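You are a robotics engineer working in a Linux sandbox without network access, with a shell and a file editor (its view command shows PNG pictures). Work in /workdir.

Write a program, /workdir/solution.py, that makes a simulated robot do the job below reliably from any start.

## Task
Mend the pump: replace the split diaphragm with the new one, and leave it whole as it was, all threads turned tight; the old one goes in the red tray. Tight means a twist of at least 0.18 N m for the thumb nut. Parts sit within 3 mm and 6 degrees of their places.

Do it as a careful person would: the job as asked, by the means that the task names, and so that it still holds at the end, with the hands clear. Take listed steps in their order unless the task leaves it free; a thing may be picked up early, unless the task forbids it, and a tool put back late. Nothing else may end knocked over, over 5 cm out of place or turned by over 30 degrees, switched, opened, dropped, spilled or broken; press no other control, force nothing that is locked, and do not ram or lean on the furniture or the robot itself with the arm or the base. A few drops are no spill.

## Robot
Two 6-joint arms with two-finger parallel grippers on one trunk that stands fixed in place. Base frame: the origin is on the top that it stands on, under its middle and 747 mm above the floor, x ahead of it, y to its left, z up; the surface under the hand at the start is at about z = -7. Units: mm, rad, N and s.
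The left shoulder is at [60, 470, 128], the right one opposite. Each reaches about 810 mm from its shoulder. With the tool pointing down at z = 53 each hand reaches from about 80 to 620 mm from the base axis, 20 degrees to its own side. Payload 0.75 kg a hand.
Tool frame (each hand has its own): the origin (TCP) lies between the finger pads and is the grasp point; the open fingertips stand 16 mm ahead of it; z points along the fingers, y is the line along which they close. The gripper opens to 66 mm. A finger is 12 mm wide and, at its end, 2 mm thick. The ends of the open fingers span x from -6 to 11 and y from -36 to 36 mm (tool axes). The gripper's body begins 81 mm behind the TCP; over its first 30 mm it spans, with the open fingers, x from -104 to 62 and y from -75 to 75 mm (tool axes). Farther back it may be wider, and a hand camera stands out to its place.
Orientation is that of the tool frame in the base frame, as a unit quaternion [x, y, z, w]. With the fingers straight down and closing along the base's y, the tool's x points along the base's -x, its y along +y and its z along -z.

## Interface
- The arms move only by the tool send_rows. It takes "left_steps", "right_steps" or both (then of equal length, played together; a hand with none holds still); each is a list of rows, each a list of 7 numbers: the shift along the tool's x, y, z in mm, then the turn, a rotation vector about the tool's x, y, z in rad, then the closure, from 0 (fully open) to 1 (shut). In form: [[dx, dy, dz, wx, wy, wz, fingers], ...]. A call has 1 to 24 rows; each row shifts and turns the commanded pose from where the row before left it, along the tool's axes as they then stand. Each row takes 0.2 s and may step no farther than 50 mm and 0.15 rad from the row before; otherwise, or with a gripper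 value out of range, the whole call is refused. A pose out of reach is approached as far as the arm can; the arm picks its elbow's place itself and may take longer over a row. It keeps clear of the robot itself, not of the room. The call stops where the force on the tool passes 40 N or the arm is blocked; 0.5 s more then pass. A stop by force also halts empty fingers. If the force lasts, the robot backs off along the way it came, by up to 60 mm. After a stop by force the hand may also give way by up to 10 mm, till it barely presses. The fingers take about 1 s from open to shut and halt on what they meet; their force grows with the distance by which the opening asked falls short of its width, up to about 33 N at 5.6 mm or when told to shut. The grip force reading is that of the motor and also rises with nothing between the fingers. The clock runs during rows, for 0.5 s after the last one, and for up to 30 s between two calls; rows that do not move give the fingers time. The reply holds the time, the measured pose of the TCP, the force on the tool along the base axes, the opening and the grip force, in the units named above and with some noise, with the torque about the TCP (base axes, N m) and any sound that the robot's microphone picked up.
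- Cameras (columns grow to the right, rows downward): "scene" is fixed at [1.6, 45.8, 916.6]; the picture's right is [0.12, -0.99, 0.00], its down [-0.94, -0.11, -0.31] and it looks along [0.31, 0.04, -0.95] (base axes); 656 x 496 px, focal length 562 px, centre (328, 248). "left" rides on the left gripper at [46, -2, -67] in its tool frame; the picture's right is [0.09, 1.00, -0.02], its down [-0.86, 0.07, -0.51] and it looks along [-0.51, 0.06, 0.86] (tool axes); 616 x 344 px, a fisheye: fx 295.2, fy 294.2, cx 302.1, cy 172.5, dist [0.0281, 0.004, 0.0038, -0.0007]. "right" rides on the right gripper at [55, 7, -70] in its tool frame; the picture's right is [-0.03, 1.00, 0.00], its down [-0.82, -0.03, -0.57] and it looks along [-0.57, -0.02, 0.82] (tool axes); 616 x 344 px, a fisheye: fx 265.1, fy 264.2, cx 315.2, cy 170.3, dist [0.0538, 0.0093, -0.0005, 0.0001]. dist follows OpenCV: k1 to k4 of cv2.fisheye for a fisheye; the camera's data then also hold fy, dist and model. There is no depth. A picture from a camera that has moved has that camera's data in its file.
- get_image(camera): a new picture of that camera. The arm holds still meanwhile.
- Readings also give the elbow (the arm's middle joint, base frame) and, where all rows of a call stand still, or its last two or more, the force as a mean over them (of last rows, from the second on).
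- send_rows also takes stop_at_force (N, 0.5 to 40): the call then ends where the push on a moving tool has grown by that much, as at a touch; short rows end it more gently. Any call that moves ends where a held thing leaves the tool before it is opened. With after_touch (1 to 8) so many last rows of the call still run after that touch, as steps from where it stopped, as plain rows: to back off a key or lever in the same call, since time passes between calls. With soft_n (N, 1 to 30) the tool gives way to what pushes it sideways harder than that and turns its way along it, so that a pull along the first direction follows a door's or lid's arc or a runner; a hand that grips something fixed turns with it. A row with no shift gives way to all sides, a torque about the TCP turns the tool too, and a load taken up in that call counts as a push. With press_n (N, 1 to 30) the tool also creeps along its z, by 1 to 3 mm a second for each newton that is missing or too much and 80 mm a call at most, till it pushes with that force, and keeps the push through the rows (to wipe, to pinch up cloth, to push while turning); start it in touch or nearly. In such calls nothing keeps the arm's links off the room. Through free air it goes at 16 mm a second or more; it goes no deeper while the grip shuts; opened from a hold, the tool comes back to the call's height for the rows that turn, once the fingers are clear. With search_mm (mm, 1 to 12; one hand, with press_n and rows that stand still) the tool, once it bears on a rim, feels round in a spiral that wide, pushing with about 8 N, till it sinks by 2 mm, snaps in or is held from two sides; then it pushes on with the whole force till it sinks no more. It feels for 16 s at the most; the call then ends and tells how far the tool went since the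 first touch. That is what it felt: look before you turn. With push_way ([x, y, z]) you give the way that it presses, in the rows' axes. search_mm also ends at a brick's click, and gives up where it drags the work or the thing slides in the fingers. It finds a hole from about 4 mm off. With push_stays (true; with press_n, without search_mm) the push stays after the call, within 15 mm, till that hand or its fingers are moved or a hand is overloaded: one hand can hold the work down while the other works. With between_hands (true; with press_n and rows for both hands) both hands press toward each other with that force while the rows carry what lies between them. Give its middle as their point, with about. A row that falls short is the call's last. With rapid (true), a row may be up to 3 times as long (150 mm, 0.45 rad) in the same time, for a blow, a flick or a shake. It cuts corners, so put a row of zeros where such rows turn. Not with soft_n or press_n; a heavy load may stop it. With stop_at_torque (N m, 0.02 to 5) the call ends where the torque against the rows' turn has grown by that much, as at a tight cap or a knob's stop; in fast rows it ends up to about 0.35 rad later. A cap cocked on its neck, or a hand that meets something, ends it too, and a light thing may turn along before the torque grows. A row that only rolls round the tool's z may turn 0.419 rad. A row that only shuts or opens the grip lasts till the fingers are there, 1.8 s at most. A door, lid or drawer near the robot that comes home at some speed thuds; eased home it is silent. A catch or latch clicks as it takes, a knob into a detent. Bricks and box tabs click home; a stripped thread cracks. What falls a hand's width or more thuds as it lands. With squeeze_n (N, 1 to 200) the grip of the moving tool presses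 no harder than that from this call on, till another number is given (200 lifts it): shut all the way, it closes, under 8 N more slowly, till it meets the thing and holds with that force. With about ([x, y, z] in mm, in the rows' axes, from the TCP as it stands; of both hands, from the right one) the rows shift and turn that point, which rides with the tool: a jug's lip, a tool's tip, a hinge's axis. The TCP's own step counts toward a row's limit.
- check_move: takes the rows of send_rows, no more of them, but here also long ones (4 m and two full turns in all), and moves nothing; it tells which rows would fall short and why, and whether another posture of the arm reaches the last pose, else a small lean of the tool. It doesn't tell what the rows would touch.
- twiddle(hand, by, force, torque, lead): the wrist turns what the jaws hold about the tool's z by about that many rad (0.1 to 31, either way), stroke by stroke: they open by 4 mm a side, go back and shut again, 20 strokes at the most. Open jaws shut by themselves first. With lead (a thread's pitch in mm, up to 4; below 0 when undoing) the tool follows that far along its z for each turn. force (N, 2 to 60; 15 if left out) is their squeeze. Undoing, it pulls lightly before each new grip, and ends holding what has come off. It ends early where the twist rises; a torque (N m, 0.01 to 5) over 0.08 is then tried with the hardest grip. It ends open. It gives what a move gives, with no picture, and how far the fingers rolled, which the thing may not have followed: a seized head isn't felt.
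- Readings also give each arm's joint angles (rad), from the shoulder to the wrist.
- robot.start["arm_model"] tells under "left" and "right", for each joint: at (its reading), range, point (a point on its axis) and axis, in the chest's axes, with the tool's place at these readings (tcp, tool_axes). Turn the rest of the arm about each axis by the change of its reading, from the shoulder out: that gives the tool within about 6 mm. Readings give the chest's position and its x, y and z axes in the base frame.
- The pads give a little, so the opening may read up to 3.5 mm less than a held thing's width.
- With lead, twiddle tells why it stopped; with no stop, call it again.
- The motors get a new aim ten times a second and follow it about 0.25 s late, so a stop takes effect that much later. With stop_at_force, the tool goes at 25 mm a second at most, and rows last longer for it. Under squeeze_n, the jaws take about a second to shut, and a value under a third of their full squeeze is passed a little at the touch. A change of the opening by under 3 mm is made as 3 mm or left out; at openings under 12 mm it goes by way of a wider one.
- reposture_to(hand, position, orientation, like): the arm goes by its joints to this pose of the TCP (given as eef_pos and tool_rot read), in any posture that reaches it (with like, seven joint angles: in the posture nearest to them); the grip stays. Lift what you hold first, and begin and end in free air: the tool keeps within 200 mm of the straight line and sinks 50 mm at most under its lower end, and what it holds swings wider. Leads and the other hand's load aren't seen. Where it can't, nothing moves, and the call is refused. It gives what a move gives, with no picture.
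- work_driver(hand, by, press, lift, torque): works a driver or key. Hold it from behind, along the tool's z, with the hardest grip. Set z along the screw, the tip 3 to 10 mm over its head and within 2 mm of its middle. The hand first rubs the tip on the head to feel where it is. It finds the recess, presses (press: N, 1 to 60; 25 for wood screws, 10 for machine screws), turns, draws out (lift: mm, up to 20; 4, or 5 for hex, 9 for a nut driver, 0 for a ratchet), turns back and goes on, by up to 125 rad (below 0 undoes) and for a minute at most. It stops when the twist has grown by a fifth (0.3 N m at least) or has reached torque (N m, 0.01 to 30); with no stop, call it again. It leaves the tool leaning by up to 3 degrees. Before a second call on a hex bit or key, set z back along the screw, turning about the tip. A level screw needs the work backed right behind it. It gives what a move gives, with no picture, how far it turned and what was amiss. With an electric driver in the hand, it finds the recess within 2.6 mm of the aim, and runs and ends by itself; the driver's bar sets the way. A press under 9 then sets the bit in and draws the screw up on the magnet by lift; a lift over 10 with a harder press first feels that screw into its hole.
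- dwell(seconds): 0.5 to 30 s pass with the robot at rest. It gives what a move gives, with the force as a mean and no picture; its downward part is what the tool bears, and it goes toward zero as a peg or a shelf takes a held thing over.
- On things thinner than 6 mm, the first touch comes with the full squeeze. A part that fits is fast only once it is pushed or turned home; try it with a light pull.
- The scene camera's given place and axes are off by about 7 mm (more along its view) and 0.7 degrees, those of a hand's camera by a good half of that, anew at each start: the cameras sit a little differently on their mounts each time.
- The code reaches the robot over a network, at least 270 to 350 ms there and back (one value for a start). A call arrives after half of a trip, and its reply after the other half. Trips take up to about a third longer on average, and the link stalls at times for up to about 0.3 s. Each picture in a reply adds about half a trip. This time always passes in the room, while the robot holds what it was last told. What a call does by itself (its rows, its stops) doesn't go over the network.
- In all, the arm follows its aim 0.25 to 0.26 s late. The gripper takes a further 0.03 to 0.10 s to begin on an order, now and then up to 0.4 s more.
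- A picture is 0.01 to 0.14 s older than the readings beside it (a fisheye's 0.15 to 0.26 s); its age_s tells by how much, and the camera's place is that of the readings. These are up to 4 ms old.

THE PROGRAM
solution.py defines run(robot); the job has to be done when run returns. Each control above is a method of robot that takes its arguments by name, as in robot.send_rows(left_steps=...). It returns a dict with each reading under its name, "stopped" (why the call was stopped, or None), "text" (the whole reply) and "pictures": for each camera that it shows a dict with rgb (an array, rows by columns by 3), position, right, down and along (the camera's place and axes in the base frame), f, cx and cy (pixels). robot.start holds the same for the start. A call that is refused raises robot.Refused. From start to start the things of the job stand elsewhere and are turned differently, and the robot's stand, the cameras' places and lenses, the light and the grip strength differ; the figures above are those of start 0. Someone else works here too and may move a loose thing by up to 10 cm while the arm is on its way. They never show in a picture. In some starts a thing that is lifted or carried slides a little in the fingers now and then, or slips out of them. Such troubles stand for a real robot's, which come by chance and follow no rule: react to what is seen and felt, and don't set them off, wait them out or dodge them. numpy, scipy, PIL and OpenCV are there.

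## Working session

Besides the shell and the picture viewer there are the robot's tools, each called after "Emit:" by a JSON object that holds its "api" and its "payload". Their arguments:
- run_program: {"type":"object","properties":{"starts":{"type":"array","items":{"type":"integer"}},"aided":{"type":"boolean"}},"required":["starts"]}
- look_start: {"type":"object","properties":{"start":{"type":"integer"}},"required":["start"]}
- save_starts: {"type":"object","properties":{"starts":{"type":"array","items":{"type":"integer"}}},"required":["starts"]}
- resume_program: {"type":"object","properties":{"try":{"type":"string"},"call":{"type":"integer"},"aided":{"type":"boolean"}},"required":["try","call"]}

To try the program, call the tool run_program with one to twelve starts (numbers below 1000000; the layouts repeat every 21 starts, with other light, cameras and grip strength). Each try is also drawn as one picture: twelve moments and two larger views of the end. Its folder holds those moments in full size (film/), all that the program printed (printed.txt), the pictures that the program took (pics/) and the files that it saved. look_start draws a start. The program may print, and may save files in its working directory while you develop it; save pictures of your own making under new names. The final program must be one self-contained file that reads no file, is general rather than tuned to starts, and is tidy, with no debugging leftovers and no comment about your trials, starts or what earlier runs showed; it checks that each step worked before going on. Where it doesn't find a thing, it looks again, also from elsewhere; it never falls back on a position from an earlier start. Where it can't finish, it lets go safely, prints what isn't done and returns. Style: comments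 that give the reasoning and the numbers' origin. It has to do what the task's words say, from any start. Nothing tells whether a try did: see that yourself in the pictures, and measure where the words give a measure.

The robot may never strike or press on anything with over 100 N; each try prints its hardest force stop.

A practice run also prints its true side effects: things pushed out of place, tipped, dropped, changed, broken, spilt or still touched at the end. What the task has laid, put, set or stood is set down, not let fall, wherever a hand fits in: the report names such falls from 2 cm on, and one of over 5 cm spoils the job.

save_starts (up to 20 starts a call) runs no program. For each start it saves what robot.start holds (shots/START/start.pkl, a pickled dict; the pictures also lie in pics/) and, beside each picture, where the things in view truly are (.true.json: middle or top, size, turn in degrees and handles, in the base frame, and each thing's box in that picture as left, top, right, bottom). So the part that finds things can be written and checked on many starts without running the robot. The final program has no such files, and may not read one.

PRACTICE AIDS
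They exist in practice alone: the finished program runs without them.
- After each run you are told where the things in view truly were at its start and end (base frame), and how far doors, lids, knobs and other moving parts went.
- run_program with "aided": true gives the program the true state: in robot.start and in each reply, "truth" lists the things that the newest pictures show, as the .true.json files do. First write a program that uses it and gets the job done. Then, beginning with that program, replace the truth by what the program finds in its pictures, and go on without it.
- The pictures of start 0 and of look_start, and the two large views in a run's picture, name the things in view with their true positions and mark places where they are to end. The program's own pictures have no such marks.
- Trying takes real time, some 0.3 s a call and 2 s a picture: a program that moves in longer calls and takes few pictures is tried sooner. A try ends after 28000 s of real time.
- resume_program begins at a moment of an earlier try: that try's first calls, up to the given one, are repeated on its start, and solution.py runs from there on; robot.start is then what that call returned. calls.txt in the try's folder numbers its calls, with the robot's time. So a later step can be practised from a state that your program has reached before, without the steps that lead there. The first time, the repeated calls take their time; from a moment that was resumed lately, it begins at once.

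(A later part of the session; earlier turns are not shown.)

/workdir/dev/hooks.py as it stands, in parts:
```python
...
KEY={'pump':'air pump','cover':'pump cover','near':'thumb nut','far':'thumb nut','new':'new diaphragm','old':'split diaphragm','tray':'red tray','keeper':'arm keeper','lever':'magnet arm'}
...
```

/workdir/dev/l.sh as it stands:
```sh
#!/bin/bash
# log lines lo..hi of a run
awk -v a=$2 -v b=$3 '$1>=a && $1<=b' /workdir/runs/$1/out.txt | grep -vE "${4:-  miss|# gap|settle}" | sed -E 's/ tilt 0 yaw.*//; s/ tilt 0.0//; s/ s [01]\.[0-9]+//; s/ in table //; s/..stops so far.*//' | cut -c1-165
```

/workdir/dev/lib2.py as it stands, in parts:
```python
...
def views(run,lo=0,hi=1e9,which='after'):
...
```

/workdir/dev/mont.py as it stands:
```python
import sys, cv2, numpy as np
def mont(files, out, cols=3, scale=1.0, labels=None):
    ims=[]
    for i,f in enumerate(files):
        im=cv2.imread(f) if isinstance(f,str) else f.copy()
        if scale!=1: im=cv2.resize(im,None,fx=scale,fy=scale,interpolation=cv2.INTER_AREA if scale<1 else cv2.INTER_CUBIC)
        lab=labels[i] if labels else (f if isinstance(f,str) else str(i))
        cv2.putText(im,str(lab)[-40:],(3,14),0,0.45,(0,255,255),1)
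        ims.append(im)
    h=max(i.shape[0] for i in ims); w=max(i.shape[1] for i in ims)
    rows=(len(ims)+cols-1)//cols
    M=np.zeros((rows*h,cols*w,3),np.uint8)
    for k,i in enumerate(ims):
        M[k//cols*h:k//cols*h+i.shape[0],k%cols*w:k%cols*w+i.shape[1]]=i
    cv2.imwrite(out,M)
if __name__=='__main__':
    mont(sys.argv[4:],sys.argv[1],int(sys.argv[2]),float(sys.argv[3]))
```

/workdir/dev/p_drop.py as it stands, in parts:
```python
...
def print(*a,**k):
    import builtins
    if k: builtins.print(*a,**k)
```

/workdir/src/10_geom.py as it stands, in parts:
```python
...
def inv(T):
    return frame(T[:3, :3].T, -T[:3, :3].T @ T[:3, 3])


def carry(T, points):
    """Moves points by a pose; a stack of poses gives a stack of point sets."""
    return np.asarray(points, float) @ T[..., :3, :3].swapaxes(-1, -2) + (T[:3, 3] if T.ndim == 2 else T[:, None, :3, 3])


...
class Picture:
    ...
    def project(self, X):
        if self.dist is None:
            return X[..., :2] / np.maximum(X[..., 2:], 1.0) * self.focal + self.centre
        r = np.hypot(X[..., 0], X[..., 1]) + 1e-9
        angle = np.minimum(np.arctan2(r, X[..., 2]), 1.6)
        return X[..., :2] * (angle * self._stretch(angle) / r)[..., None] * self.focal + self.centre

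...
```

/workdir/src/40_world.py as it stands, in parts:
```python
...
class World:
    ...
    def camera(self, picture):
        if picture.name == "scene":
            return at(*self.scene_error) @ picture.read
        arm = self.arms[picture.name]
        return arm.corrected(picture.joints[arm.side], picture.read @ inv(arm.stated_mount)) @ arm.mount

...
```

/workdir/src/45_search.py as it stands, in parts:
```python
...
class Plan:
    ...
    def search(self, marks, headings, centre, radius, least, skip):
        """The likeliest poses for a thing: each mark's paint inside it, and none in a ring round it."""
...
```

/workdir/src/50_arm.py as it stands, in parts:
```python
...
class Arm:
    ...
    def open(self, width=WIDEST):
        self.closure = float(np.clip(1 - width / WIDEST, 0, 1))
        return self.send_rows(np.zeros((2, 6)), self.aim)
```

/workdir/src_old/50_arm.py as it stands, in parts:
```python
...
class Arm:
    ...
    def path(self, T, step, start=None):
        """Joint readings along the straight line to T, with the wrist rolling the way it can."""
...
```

```bash
cd /workdir && cat dev/lib2.py dev/hooks.py; cat src/10_geom.py | sed -n 1,60p
```

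```text
import sys,glob; sys.path.insert(0,'/workdir/dev')
from mont import mont
for f in sorted(glob.glob('/workdir/src/*.py'))+['/workdir/dev/hooks.py']: exec(compile(open(f).read(),f,'exec'))
np.set_printoptions(precision=2,suppress=True,linewidth=200)
SHOW=set()
def log(k,*a):
    if k in SHOW: print('  #',k,*[round(float(x),2) if isinstance(x,(float,np.floating)) else x for x in a if not isinstance(x,Picture)])
def load(f):
    out=[]; f=open(f,'rb')
    while True:
        try: out.append(pickle.load(f))
        except Exception: return out
def views(run,lo=0,hi=1e9,which='after'):
    d=glob.glob(f'/workdir/runs/{run}*')[0] if not os.path.exists(f'/workdir/runs/{run}') else f'/workdir/runs/{run}'; out={}; p=None
    L=load(d+'/log.pkl'); files=iter(sorted((f for f in glob.glob(d+'/pics/*.png') if not os.path.basename(f).startswith('000_')),key=lambda f:int(os.path.basename(f).split('_')[0]))[-sum(x[0]=='get_image' for x in L):])
    for n,kw,r in L:
        if n=='get_image':
            c=kw['camera']; p=None; file=next(files); assert file.endswith(c+'.png')
            if lo<=r['n']<=hi:
                r['pictures'][c]['rgb']=cv2.imread(file)[...,::-1]
                p=out[r['n']]=Picture(r,c); p.truth=r.get('truth'); p.n=r['n']; p.fits=[]
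        elif n=='note' and p is not None:
            for k in ('before','after'):
                if k in kw: setattr(p,k,kw[k])
    for p in out.values():
        p.w=world_from(getattr(p,which,p.before))
        p.joints={k:a.q for k,a in p.w.arms.items()}
    return out
def draw(p,w=None,names=None):
    w=w or p.w; p.fits=[]; N=list(w.things); sc=[w.in_view(p,n) for n in N]
    for n in names or [n for n in N if n not in('stand','leaflet')]:
        try: e=visible_edges(p,sc,N.index(n),w.hidden_by_arms(p)); p.fits.append(dict(e,sup=np.ones(len(e['uv']))))
        except Exception: pass
    return overlay(p)
def ck(run,i):
    n,i,d,v=pickle.load(open(f'/workdir/runs/{run}/ck_{i}.pkl','rb')); job=Job.__new__(Job); vars(job).update(v); job.world=world_from(d); job.hands=list(job.world.arms.values()); return job
def things(w):
    for n in w.things: T=w.pose(n); print(' ',n,w.things[n].parent,T[:3,3].round(1),np.degrees(heading(T)).round())
# ======== development harness
import pickle, os, sys, time, itertools, json
np.set_printoptions(precision=1, suppress=True, linewidth=220)
MAXFAIL=4; STOP=None; RESUME=None
class Logger:
    def __init__(s,robot,n=0):
        s._r=robot; s.Refused=robot.Refused; s.start=robot.start; s._f=open('log.pkl','wb'); s.n=n; s._put('start',{},robot.start); s.truth=robot.start.get('truth'); s.fails=0; s.clock=0
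        global LOG,OUT; LOG=s; OUT=open('out.txt','w',buffering=1); os.makedirs('ov',exist_ok=True); s.pic=None
    def _put(s,n,kw,r):
        r=dict(r,n=s.n); r['pictures']={c:dict(p,rgb=None) for c,p in r.get('pictures',{}).items()}
        pickle.dump((n,kw,r),s._f); s._f.flush()
    def note(s,**kw): pickle.dump(('note',kw,{'pictures':{},'n':s.n}),s._f); s._f.flush()
    def __getattr__(s,n):
        if n.startswith('_'): raise AttributeError(n)
        def f(**kw):
            flush_pic()
            r=getattr(s._r,n)(**kw); s.n+=1; s._put(n,kw,r); s.truth=r.get('truth') or s.truth; s.clock=r.get('clock',s.clock); return r
        return f
def say(*a): print(LOG.n,*a,file=OUT)
def extra(r):
    return [l for l in r['text'].split('\n') if not l.startswith(('clock','left_','right_','chest','left joints allow','right joints allow','stops so far'))]
def world_state(w):
    return dict(x=w.x.copy(),doubt=w.doubt.copy(),where=dict(w.where),lost=set(w.lost),scene_error=w.scene_error.copy(),things={k:(next((n for n,v in globals().items() if v is t.shape),t.shape.solids),t.scaled,t.parent,t.anchor) for k,t in w.things.items()},
      arms={k:{a:b for a,b in vars(v).items() if a not in('robot','world')} for k,v in w.arms.items()})
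def world_from(d,robot=None):
    w=World(); w.x,w.doubt,w.where,w.lost,w.scene_error=d['x'].copy(),d['doubt'].copy(),dict(d['where']),set(d['lost']),d['scene_error'].copy()
    for k,(sh,sc,pa,an) in d['things'].items(): w.things[k]=Thing(globals()[sh] if isinstance(sh,str) else Shape(sh),sc,pa,an)
    if 'wall' not in w.things and 'leaflet' in w.things: w.add('wall',WALL,'table',at(618),scaled=False)
    for k,v in d['arms'].items():
        a=w.arms[k]=Hand.__new__(Hand); vars(a).update(v); a.robot,a.world=robot,w
    return w
def overlay(p,k=2):
    im=cv2.resize((255*(p.rgb[...,::-1]/255)**0.75).astype(np.uint8),None,fx=k,fy=k,interpolation=cv2.INTER_CUBIC)
    for ed in p.fits:
        for a,s,kn in zip(ed['uv'],ed['sup'],ed['known']): cv2.circle(im,tuple(np.round((a+.5)*k-.5).astype(int)),1,((0,255,0) if kn else (255,255,0)) if s>0.3 else (0,0,255) if kn else (255,0,255),-1)
    return im
def flush_pic():
    p=LOG.pic
    if p is not None:
        cv2.imwrite(f'ov/{p.n:04d}.jpg',overlay(p),[1,88]); LOG.pic=None; LOG.note(after=world_state(WORLD))
KEY={'pump':'air pump','cover':'pump cover','near':'thumb nut','far':'thumb nut','new':'new diaphragm','old':'split diaphragm','tray':'red tray','keeper':'arm keeper','lever':'magnet arm'}
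def truth_err(name):
    c=[t for t in (LOG.truth or []) if t['name']==KEY.get(name.split()[0]) and 'centre' in t]
    if not c: return ''
    T=WORLD.pose(name); so=WORLD.things[name].shape.solids; s=WORLD.scale(name)
    m=carry(T,s*np.array([-6 if name=='pump' else ((so[:,1]-so[:,3]).min()+(so[:,1]+so[:,3]).max())/2,0,(so[:,6].max()+(0 if name=='pump' else so[:,5].min()))/2]))
    t=min(c,key=lambda t:np.linalg.norm(m-t['centre'])); return f"| err {m-t['centre']} tilt {t['tilt']} yaw {t['yaw']}"
class Halt(BaseException): pass
def log(kind,*a):
    if kind=='picture': a[0].fits=[]; a[0].n=LOG.n; LOG.pic=a[0]; LOG.note(before=world_state(WORLD))
    elif kind=='see':
        p,name,share=a; t=''
        if sys._getframe(2).f_code.co_name=='examine':
            del p.fits[:-1]
            if not share>0.7: return
        if name in WORLD.things:
            T=WORLD.pose(name); par=WORLD.things[name].parent; rel=inv(WORLD.pose(par))@T
            t=f"at {T[:3,3]} yaw {np.degrees(heading(T)):.1f} tilt {np.degrees(np.arccos(min(1,T[2,2]))):.1f} in {par} {rel[:3,3]/(WORLD.size if par=='pump' else 1) if par!='table' else ''} s {WORLD.size:.3f} {truth_err(name)}"
        say(f"   see {name} {share:.2f} |u| {np.linalg.norm(p.fits[-1]['u']) if p.fits else 0:.1f}",t)
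    elif kind=='call':
        arm,kw,r=a; f=sys._getframe(2); st=[]
        while f and f.f_code.co_name!='attempt': st.append(f.f_code.co_name); f=f.f_back
        say(f"{r['clock']}s {arm.side[0]}",'<'.join([x for x in st if x not in('send','play')][:2]),len(kw[arm.side+'_steps']),arm.pose[:3,3],'F',arm.force,'Mz',arm.twist,'w',arm.width,f'hold {arm.other.force[2]}' if arm.other.pressing else '',r['stopped'] or '',extra(r) or '')
    elif kind=='move':
        arm,q=a; say('      miss',(arm.chain(arm.q)[0]-arm.chain(q)[0])[:3,3],'dq',1000*(arm.q-q),'bias',1000*arm.bias,'q',np.round(arm.q,2).tolist())
    elif kind=='step':
        job,title=a; i=[t for t,_ in job.steps()].index(title); flush_pic()
        pickle.dump((LOG.n,i,world_state(WORLD),{k:v for k,v in vars(job).items() if k not in('robot','world','hands')}),open(f'ck_{i}.pkl','wb'))
        say('## STEP',i,title,'t',LOG.clock,'cpu %.0f'%time.process_time()); print('step',i,'call',LOG.n,'t',LOG.clock) if 0 else 0
        if STOP==i: raise Halt
    else:
        say('#',kind,*[round(float(x),2) if isinstance(x,(float,np.floating)) else x for x in a])
        if kind=='FAILED':
            print(LOG.n,*a); LOG.fails+=1
            if LOG.fails>=MAXFAIL: raise Halt
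def run(robot):
    global WORLD
    if robot.start['clock']>0:
        import glob
        def off(f):
            try: A=pickle.load(open(f,'rb'))[2]['arms']; return round(sum(np.abs(A[s]['read'][:3,3]-robot.start[s+'_eef_pos']).sum() for s in A),1)
            except Exception: return 1e9
        f=min(sorted(glob.glob('/workdir/runs/*/ck_*.pkl'),key=os.path.getmtime)[-1500:],key=off); print('resume',f[14:],off(f))
        n,i,d,v=pickle.load(open(f,'rb')); robot=Logger(robot,n); job=Job.__new__(Job); vars(job).update(v)
        job.robot,job.world=robot,world_from(d,robot); job.hands=list(job.world.arms.values())
        if job.bare is not None: job.bare=np.pad(job.bare,((len(GROUND)-len(job.bare),0),(0,0)))
    else: job,i=Job(Logger(robot)),0
    WORLD=job.world
    try: job.work(job.steps()[i:])
    except Halt: print('halted')
    finally: flush_pic(); say('## END t',LOG.clock,'cpu %.0f'%time.process_time())
# ---------------------------------------------------------------- poses and cameras

def rot(v):
    return cv2.Rodrigues(np.asarray(v, float))[0]


def rotvec(R):
    return Rotation.from_matrix(R).as_rotvec()


def frame(R, p):
    T = np.eye(4)
    T[:3, :3], T[:3, 3] = R, p
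    return T


def at(x=0.0, y=0.0, z=0.0, yaw=0.0):
    return frame(rot([0, 0, yaw]), [x, y, z])


def inv(T):
    return frame(T[:3, :3].T, -T[:3, :3].T @ T[:3, 3])


def carry(T, points):
    """Moves points by a pose; a stack of poses gives a stack of point sets."""
    return np.asarray(points, float) @ T[..., :3, :3].swapaxes(-1, -2) + (T[:3, 3] if T.ndim == 2 else T[:, None, :3, 3])


def from_six(v):
    return frame(rot(v[3:6]), v[:3])


def to_six(T):
    return np.r_[T[:3, 3], rotvec(T[:3, :3])]


def heading(T):
    return np.arctan2(T[1, 0], T[0, 0])


def tilt_of(T):
    return np.arccos(np.clip(T[2, 2], -1, 1))


def wrap(angle, period=2 * np.pi):
    return (angle + period / 2) % period - period / 2


def unit(v):
    return v / (np.linalg.norm(v, axis=-1, keepdims=True) + 1e-12)


def sample(image, uv):
    """Bilinear lookup at an (n, m, 2) array of pixel places."""
    return cv2.remap(image, np.asarray(uv, np.float32), None, cv2.INTER_LINEAR,
                     borderMode=cv2.BORDER_REPLICATE)


class Picture:
```

```bash
cd /workdir/dev && cat > t6.py <<'E'
from lib2 import *
ims=[]
for run,ns in (('058_start446',(395,397,399,406)),('058_start454',(382,384,386,392)),('058_start445',(368,370,372)),('058_start444',(344,))):
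    V=views(run,min(ns)-1,max(ns)+1)
    for n in V:
        p=V[n]; t=[t for t in p.truth or [] if 'diaphragm' in t['name'] and t['tilt']>30]
        if not t or len(ims)>=12: continue
        uv=p.project(carry(inv(p.w.camera(p)),[t[0]['centre']]))[0]
        im=cv2.getRectSubPix((255*(p.rgb[...,::-1]/255)**0.75).astype(np.uint8),(160,120),tuple(map(float,uv)))
        ims.append(cv2.resize(im,None,fx=2,fy=2,interpolation=cv2.INTER_CUBIC)); print(run,n)
while len(ims)%4: ims.append(0*ims[0])
cv2.imwrite('/workdir/view/a.jpg',np.vstack([np.hstack(ims[i:i+4]) for i in range(0,len(ims),4)]))
E
python3 t6.py; cd ..; sed -n 1,233p src/20_shape.py | sed -n '95,233p'
```

```text
058_start446 395
058_start446 397
058_start446 399
058_start446 403
058_start446 406
058_start454 382
058_start454 384
058_start454 386
058_start454 390
058_start454 392
058_start445 368
058_start445 370
        side_out = np.where(is_round, (-b + root) / a, np.minimum(x_out, y_out))
        t = np.maximum(side_in, z_in)
        t[(t > np.minimum(side_out, z_out)) | (t < 0)] = np.inf
        face = np.where(z_in >= side_in, 0, np.where(is_round, 3 + np.arange(len(x)), 1 + (x_in > y_in)))
        first = (np.arange(len(rays)), t.argmin(1))
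        return t[first], paint[first[1]].astype(int), face[first]


def trace(scene, rays, shrink=0.0):
    """Casts camera rays at (shape, pose in the camera's frame, size) triples."""
    far, paint, face = np.full(len(rays), np.inf), np.zeros(len(rays), int), np.zeros(len(rays), int)
    for shape, T, size in scene:
        t, p, f = shape.cast(inv(T)[:3, 3] / size, rays @ T[:3, :3] / size, shrink)
        nearer = t < far
        far[nearer], paint[nearer], face[nearer] = t[nearer], p[nearer], f[nearer]
    return far, paint, face


def visible_edges(picture, scene, index, hidden):
    """The edge points of one thing of the scene that should show, with their expected contrast."""
    shape, T, size = scene[index]
    points, tangents, number = shape.outline(inv(T)[:3, 3] / size)
    X = carry(T, points * size)
    uv = picture.project(X)
    keep = picture.inside(uv) & ~hidden(uv, X)
    keep[keep] = trace(scene, X[keep], 0.02)[0] > 0.9995
    points, number, X, uv = points[keep], number[keep], X[keep], uv[keep]
    along = picture.project(X + 0.1 * tangents[keep] @ T[:3, :3].T) - uv
    normal = unit(along[:, ::-1] * [1, -1])
    (far_a, paint_a, face_a), (far_b, paint_b, face_b) = (
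        trace(scene, picture.rays(uv + side * normal)) for side in (-1.3, 1.3))

    def shade(paint, face):                       # the light comes from above
        return np.log(COLOURS[paint] * np.where(face, 0.75, 1.0)[:, None] + DARK) @ OPPONENT.T

    contrast = shade(paint_b, face_b) - shade(paint_a, face_a)
    known = np.linalg.norm(contrast, axis=1) > 0.36
    # An edge that runs toward the camera is too short to measure.
    keep = (((paint_a != paint_b) | (face_a != face_b))
            & (np.linalg.norm(along, axis=1) * np.linalg.norm(X, axis=1) > 0.025 * picture.focal[0]))
    edges = {"point": points, "uv": uv, "normal": normal, "contrast": unit(contrast), "known": known,
             "number": number + 1000 * index, "thing": np.full(len(uv), index)}
    return {key: value[keep] for key, value in edges.items()}


def edge_strength(picture, edges, uv, blur):
    """How much the places uv (edge points by tries) look like their edges, and the raw slope."""
    du, dv, mean = picture.slopes(blur)
    normal = edges["normal"].astype(np.float32)
    slope = sample(du, uv) * normal[:, None, :1] + sample(dv, uv) * normal[:, None, 1:]
    step = (slope / sample(mean, uv)) @ OPPONENT.T
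    whole = np.sqrt(np.einsum("ijk,ijk->ij", step, step)) + 1e-6
    agree = np.maximum(np.einsum("ijk,ik->ij", step, edges["contrast"].astype(np.float32)), 0)
    return np.where(edges["known"][:, None], agree * agree / whole, 0.6 * whole), slope


def find_edges(picture, edges, uv, reach, blur):
    """The likeliest edge within reach pixels across each point: offset, weight, and way to bright."""
    offsets = np.arange(-reach - 1, reach + 2, dtype=np.float32)
    strength, slope = edge_strength(
        picture, edges, uv[:, None] + offsets[None, :, None] * edges["normal"][:, None], blur)
    steep = np.linalg.norm(slope, axis=2)
    peak = (steep[:, 1:-1] >= steep[:, :-2]) & (steep[:, 1:-1] > steep[:, 2:])
    sure = peak * strength[:, 1:-1] ** 2 / (strength[:, 1:-1] ** 2 + 0.13 ** 2)
    rows = np.arange(len(uv))
    best = (sure * np.exp(-(offsets[1:-1] / reach) ** 2)).argmax(1)
    before, top, after = steep[rows, best], steep[rows, best + 1], steep[rows, best + 2]
    fraction = np.clip(0.5 * (after - before) / np.maximum(2 * top - before - after, 1e-6), -0.5, 0.5)
    weight = sure[rows, best] * (sure[rows, best] > 0.15) * picture.inside(uv)
    return offsets[best + 1] + fraction, weight, np.tanh(slope[rows, best + 1].mean(1) / 60)


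def share_found(picture, edges, uv):
    """How many of the edges that should be plain lie at uv. Glare can turn a contrast round, so any counts."""
    found = np.zeros(len(uv), bool)
    for known in (edges["known"], found.copy()):
        offset, weight, _ = find_edges(picture, dict(edges, known=known), uv, 2, 0.8)
        found |= (weight > 0) & (abs(offset) < 1.1)
    return found[edges["known"]].mean()


def align(picture, edges, flow, start=None):
    """Fits edge points to a picture.

    flow (points by 2 by unknowns) tells how the points move in the picture per standard deviation
    of each unknown. Returns the unknowns, their information matrix, and each point's misfit and
    support (0 to 1).
    """
    count, unknowns = len(flow), flow.shape[2]
    across = np.einsum("ij,ijk->ik", edges["normal"], flow)
    spread = np.sqrt((flow ** 2).sum((1, 2)).mean() / 2)          # pixels of doubt
    # Errors along one edge go together, so a long edge counts like a few points only.
    _, which, members = np.unique(edges["number"], return_inverse=True, return_counts=True)
    trust = np.where(edges["known"], 1.0, 0.4) / (0.5 ** 2 + members[which] * 0.3 ** 2)

    def refine(u, reaches):
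        for reach in reaches:
            offset, weight, bright = find_edges(picture, edges, edges["uv"] + flow @ u, reach,
                                                0.8 if reach < 6 else 1.6)
            # One more unknown: bright areas bleed over dark ones by a fraction of a pixel.
            A, target = np.c_[across, 0.3 * bright], across @ u + offset
            misfit = offset
            for _ in range(3):
                support = weight / (1 + (misfit / (0.45 * reach)) ** 2) ** 2
                w = support * trust * min(1.0, (3 / reach) ** 2)
                information = A.T @ (A * w[:, None]) + np.eye(unknowns + 1)
                solution = np.linalg.solve(information, A.T @ (w * target))
                misfit = target - A @ solution
            u = solution[:-1]
        merit = 2 * (support * trust).sum() - 0.5 * u @ u
        return merit, u, np.linalg.inv(information)[:-1, :-1], misfit, support

    if start is not None:
        return refine(start, (3, 2, 2))[1:]
    guesses = [np.zeros(unknowns)]
    if spread > 1.5:
        # Too unsure to go to the nearest edge: try poses drawn from the doubt, coarse to fine.
        rng = np.random.default_rng(0)
        some = rng.choice(count, min(count, 220), False, trust / trust.sum())
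        few = {key: value[some] for key, value in edges.items()}
        tries, width = 1.2 * rng.standard_normal((2500, unknowns)), 0.4
        for blur in (3.2, 1.6, 1.6) if spread > 7 else (1.6, 1.6):
            uv = few["uv"][:, None] + (flow[some] @ tries.T).transpose(0, 2, 1)
            strength = edge_strength(picture, few, uv, blur)[0]
            score = (strength / (strength + 0.3)).mean(0) - 0.0005 * (tries ** 2).sum(1)
            kept = []
            for i in np.argsort(-score)[:200]:
                if all(np.abs(uv[:, i] - uv[:, k]).mean() > 0.7 * blur for k in kept):
                    kept.append(i)
                if len(kept) == 12:
                    break
            best = tries[kept]
            jitter = width * rng.standard_normal((len(best), 90, unknowns)) * rng.random((1, 90, 1))
            tries, width = np.vstack([best, (best[:, None] + jitter).reshape(-1, unknowns)]), width * 0.6
        guesses += list(best[:5])
    fits = [refine(u, (5, 3, 2) if spread > 1.0 else (3, 2)) for u in guesses]
    return refine(max(fits, key=lambda fit: fit[0])[1], (3, 2, 2))[1:]
```

View /workdir/view/a.jpg

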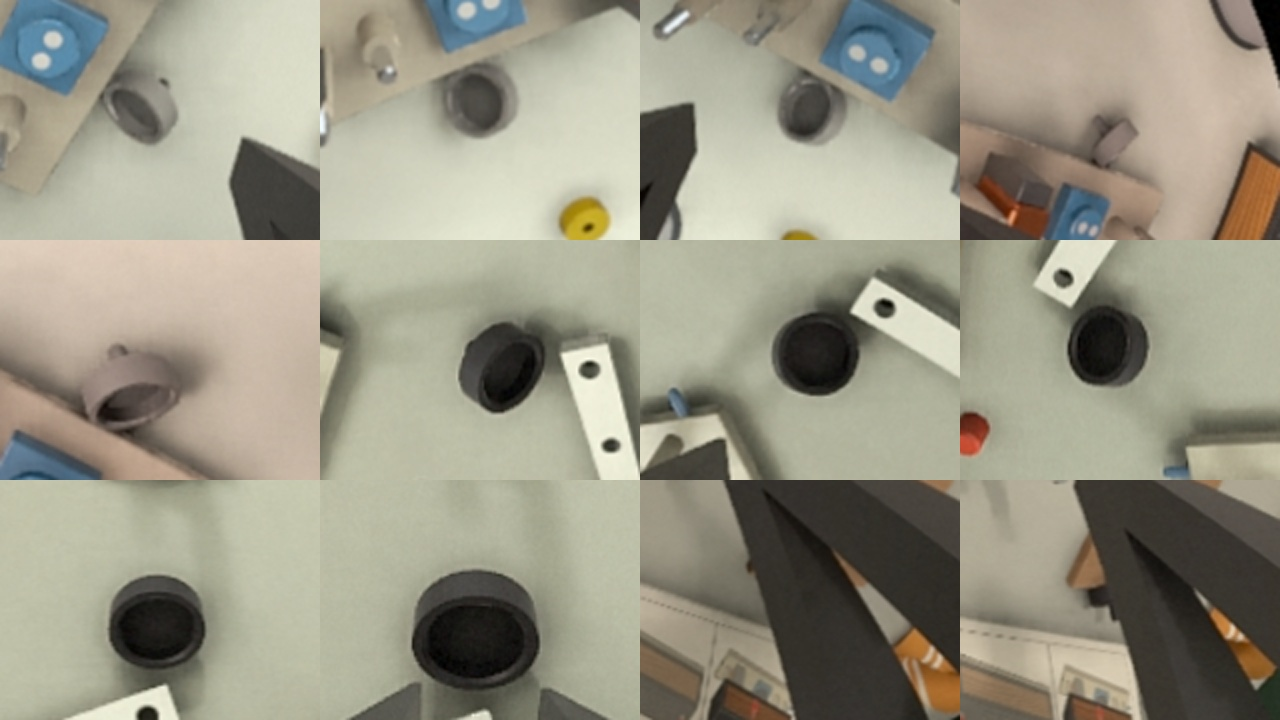

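```bash
cd /workdir && bash dev/l.sh 058_start454 384 394 "  miss|# gap|settle|move|call|^[0-9]+ (left|right)" | grep -E "examine|FAIL|^39" | head -30; bash dev/l.sh 058_start445 362 376 "  miss|# gap|settle|see old|search" | cut -c1-130| head -30; ls runs/058_start445/pics | wc -l;  python3 dev/mont.py view/a.jpg 3 0.35 runs/058_start445/ov/03{68,70,72}.jpg runs/058_start444/ov/034{4,6,8}.jpg
```

```text
386 # examine new diaphragm 0 0.65
386 # examine new diaphragm 0.6 0.91
390    see new diaphragm 1.00 |u| 0.4 at [266.9 211.    7.5] yaw 105.8 tilt 45.6 | err [9.8 6.9 6.1] tilt 134 yaw -97.0
392    see new diaphragm 0.98 |u| 0.6 at [266.9 210.9   7.4] yaw 105.8 tilt 45.5 | err [9.8 6.9 6. ] tilt 134 yaw -97.0
394 871.4s l open<pinch 2 [282.7 223.5  28.9] F [-1.9  1.1  0.9] Mz -0.03 w 0.0   
394 # FAILED the fingers have missed the new diaphragm
363 # DROP old diaphragm True from [342.  25.  95.] pump [37.  6. 93.] -> [([15.0, 12.0, 21.0], 135)]
364 800.7s l open<go 2 [344.8  27.6 124.3] F [ 1.4 -1.2  1.4] Mz -0.03 w 0.0   
364 # FAILED the old diaphragm slipped out of the fingers
365 803.1s l move<back_off 8 [352.1  41.7 187.1] F [  9.  -11.2   3.2] Mz -0.08 w 0.0   
366 805.7s l open<looks_at 2 [352.5  42.4 187. ] F [ 5.7 -7.6  1.8] Mz -0.03 w 66.0   
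367 808.2s l go<views 8 [314.   66.4 129.9] F [ 3.5 -5.8 -1. ] Mz 0.03 w 66.0   
369 811.1s l go<views 7 [337.8  47.7 130.3] F [-9.1 15.7 -4.4] Mz 0.0 w 66.0   
371 814.7s l go<views 11 [301.9 108.4 128.9] F [ 4.7 -7.4  1.3] Mz 0.02 w 66.0   
372    see pump 0.83 |u| 0.7 at [331.2  62.2  -3.2] yaw -82.3 | err [-0.7 -5.5  1.4]
372    see pump 0.80 |u| 1.8 at [331.5  62.2  -3.2] yaw -82.4 | err [-0.4 -5.5  1.4]
372    see pump 0.76 |u| 2.6 at [330.7  62.4  -3.2] yaw -82.4 | err [-1.2 -5.3  1.4]
372 # on pins old diaphragm 0.65 [38.   6.7  0. ]
372 # examine old diaphragm 0 0.65
372 # examine old diaphragm 0.6 0.65
372 # examine old diaphragm 1.57 0.7
372 # examine old diaphragm 2.3 0.77
372 # examine old diaphragm 3.14 0.77
373 822.9s l go<rest 16 [259.2 579.5 218.8] F [ 4.8  0.8 -0.3] Mz 0.04 w 66.0   
374 827.0s r go<views 16 [ 382.1 -114.4  142.5] F [2.2 1.8 1.8] Mz 0.02 w 66.0   
375 # FAILED the left hand can't get at the old diaphragm
376 831.3s r move<back_off 9 [ 385.8 -108.8  200.5] F [3.  2.  2.2] Mz -0.01 w 66.0   
258
```

View /workdir/view/a.jpg

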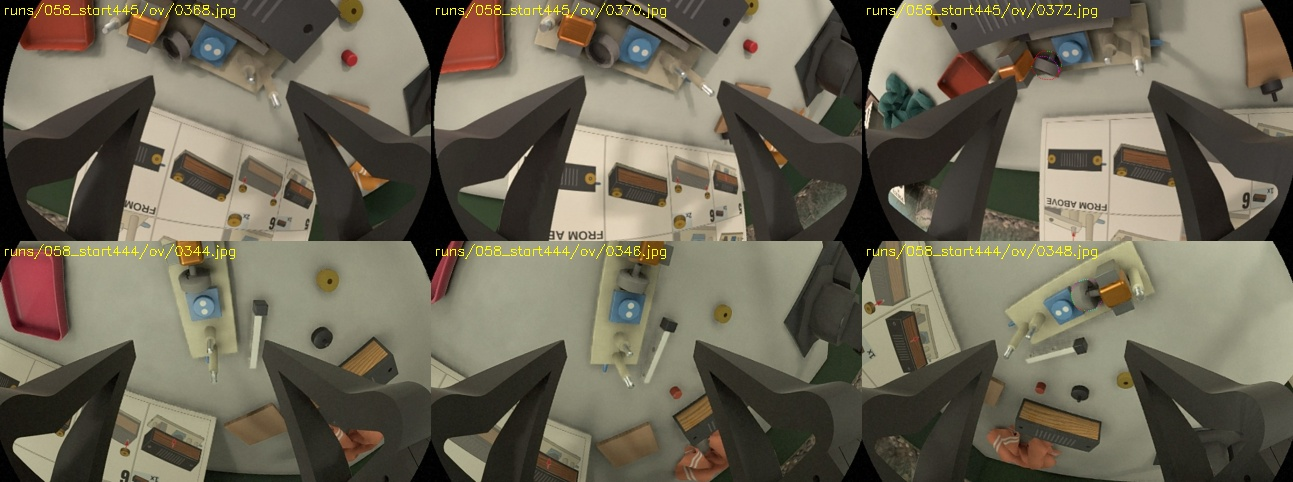

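```bash
cd /workdir/dev && cat > exset.py <<'E'
# collects all recorded examine cases
from lib2 import *
import re
cases=[]
for d in sorted(glob.glob('/workdir/runs/0[4-9]*')):
    if not os.path.exists(d+'/out.txt'): continue
    L=open(d+'/out.txt').read().split('\n'); run=os.path.basename(d); todo=[]; search=None; pins=None
    for l in L:
        m=re.match(r'(\d+) # search \S+ \[\s*(\S+)\s+(\S+)\s*\] (\S+)',l)
        if m: search=(int(m[1]),float(m[2]),float(m[3]),np.radians(float(m[4])))
        m=re.match(r'(\d+) # on pins',l)
        if m: pins=int(m[1])
        m=re.match(r'(\d+) # examine (.*) 0 [\d.]+$',l)
        if m and search and search[0]==int(m[1]): todo.append((int(m[1]),m[2],search[1:],pins==int(m[1]))); search=None
    for n,name,pl,onp in todo:
        try: V=views(run,n-8,n,'before')
        except Exception as e: print(run,'bad',e); break
        ps=[p for p in V.values() if p.name!='scene'][-3:]
        if not ps or ps[-1].n!=n: continue
        tr=[t for p in ps for t in p.truth or [] if t['name']==KEY[name.split()[0]] and 'centre' in t]
        if not any(p.truth for p in ps): continue
        t=min(tr,key=lambda t:np.hypot(*(np.array(t['centre'][:2])-pl[:2]))) if tr else None
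        if t and np.hypot(*(np.array(t['centre'][:2])-pl[:2]))>35: t=None
        cases.append(dict(run=run,n=n,ns=[p.n for p in ps],name=name,place=pl,onp=onp,truth=t))
pickle.dump(cases,open('/workdir/dev/exset.pkl','wb'))
import collections
print(len(cases)); 
for name in sorted({c['name'] for c in cases}): print(name,sorted(collections.Counter((c['truth']['tilt'] if c['truth'] else -1) for c in cases if c['name']==name).items()))
E
python3 exset.py; sed -n 1,94p ../src/20_shape.py; nproc
```

```text
467
far nut [(0, 4), (42, 1), (180, 5)]
keeper [(-1, 2), (0, 14), (90, 2), (180, 1)]
lever [(-1, 12), (0, 1), (90, 2), (175, 15)]
near nut [(-1, 315), (0, 3), (25, 1), (136, 1)]
new diaphragm [(-1, 3), (0, 39), (36, 3), (134, 6)]
old diaphragm [(-1, 10), (0, 4), (70, 6), (134, 10), (135, 7)]
# ---------------------------------------------------------------- shapes and their edges

DARK = 18.0       # added to grey levels before ratios are taken, so that grain in black stays small
# Rough colours as the cameras show them; only the direction of a contrast is used.
PAINT = {"table": (165, 160, 148), "cover": (62, 60, 58), "vent": (105, 103, 100),
         "wood": (150, 105, 62), "brass": (170, 128, 42), "hole": (35, 32, 28),
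         "cream": (150, 143, 125), "white": (195, 192, 178), "worn": (108, 104, 98), "blue": (48, 85, 125), "red": (150, 45, 42),
         "rubber": (32, 31, 31), "steel": (135, 135, 135), "copper": (150, 80, 42),
         "iron": (72, 70, 70), "black": (12, 12, 12)}
COLOURS = np.array(list(PAINT.values()), float)
# Brightness and two colour differences; the latter count more as shadows leave them alone.
OPPONENT = np.array([[1 / 3, 1 / 3, 1 / 3], [1.2, -1.2, 0], [0.6, 0.6, -1.2]], np.float32)


def box(x0, x1, y0, y1, z0, z1, paint, edges=True):
    return [0, (x0 + x1) / 2, (y0 + y1) / 2, (x1 - x0) / 2, (y1 - y0) / 2, z0, z1,
            list(PAINT).index(paint), edges]


def disc(x, y, radius, z0, z1, paint, edges=True):
    return [1, x, y, radius, radius, z0, z1, list(PAINT).index(paint), edges]


class Shape:
    """A rigid part made of upright boxes and cylinders."""

    def __init__(self, solids, step=2.0):
        self.solids, self.step = np.array(solids, float), step

    def outline(self, eye):
        """Points on all edges and contours as seen from eye: places, tangents, edge numbers."""
        runs = []

        def line(a, b):
            a, b = np.array(a), np.array(b)
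            length = np.linalg.norm(b - a)
            if length > 2:
                n = int(np.clip(length / self.step, 2, 24))
                t = (np.arange(n)[:, None] + 0.7) / (n + 0.4)
                runs.append((a + t * (b - a), np.tile((b - a) / length, (n, 1))))

        for is_round, x, y, hx, hy, z0, z1, _, edges in self.solids:
            if not edges:
                continue
            levels = (z1, z0) if z1 - z0 > 0.5 else (z1,)
            if is_round:
                a = np.linspace(0, 2 * np.pi, 4 * int(np.clip(2 * hx / self.step, 3, 12)), False)
                ring = np.c_[np.cos(a), np.sin(a), 0 * a]
                for z in levels:
                    for arc in np.split(ring, 4):
                        runs.append(([x, y, z] + hx * arc, arc[:, [1, 0, 2]] * [-1, 1, 0]))
                way = np.arctan2(eye[1] - y, eye[0] - x)
                half = np.arccos(min(1.0, hx / np.hypot(eye[0] - x, eye[1] - y)))
                corners = [(x + hx * np.cos(b), y + hx * np.sin(b))
                           for b in (way - half, way + half) if half > 0.3]
            else:
                corners = [(x - hx, y - hy), (x + hx, y - hy), (x + hx, y + hy), (x - hx, y + hy)]
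                for z in levels:
                    for i in range(4):
                        line((*corners[i - 1], z), (*corners[i], z))
            for corner in corners:
                line((*corner, z0), (*corner, z1))
        number = np.concatenate([np.full(len(p), i) for i, (p, _) in enumerate(runs)])
        return np.vstack([p for p, _ in runs]), np.vstack([t for _, t in runs]), number

    def points(self):
        return self.outline([0, 999, 0])[0]

    def distance(self, points):
        """How far each point is from the shape; below zero inside it."""
        is_round, x, y, hx, hy, z0, z1, _, _ = self.solids.T
        dx, dy = abs(points[:, :1] - x), abs(points[:, 1:2] - y)
        out = np.stack([np.where(is_round, np.hypot(dx, dy), dx) - hx, np.where(is_round, -np.inf, dy - hy),
                        np.maximum(z0 - points[:, 2:], points[:, 2:] - z1)])
        return (np.linalg.norm(np.maximum(out, 0), axis=0) + np.minimum(out.max(0), 0)).min(1)

    def cast(self, eye, rays, shrink=0.0):
        """First hit of each ray: how far (in ray lengths), its paint, and the face (0 is level)."""
        is_round, x, y, hx, hy, z0, z1, paint, _ = self.solids.T
        hx, hy = hx - shrink, hy - shrink
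        dx, dy, dz = (np.where(abs(rays) < 1e-9, 1e-9, rays).T)[:, :, None]
        ox, oy = eye[0] - x, eye[1] - y

        def slab(low, high, d):
            return np.minimum(low / d, high / d), np.maximum(low / d, high / d)

        x_in, x_out = slab(-hx - ox, hx - ox, dx)
        y_in, y_out = slab(-hy - oy, hy - oy, dy)
        z_in, z_out = slab(z0 + shrink - eye[2], z1 - shrink - eye[2], dz)
        a, b = dx * dx + dy * dy, dx * ox + dy * oy
        square = b * b - a * (ox * ox + oy * oy - hx * hx)
        root = np.sqrt(np.maximum(square, 0))
        side_in = np.where(is_round, np.where(square > 0, (-b - root) / a, np.inf),
                           np.maximum(x_in, y_in))
2
```

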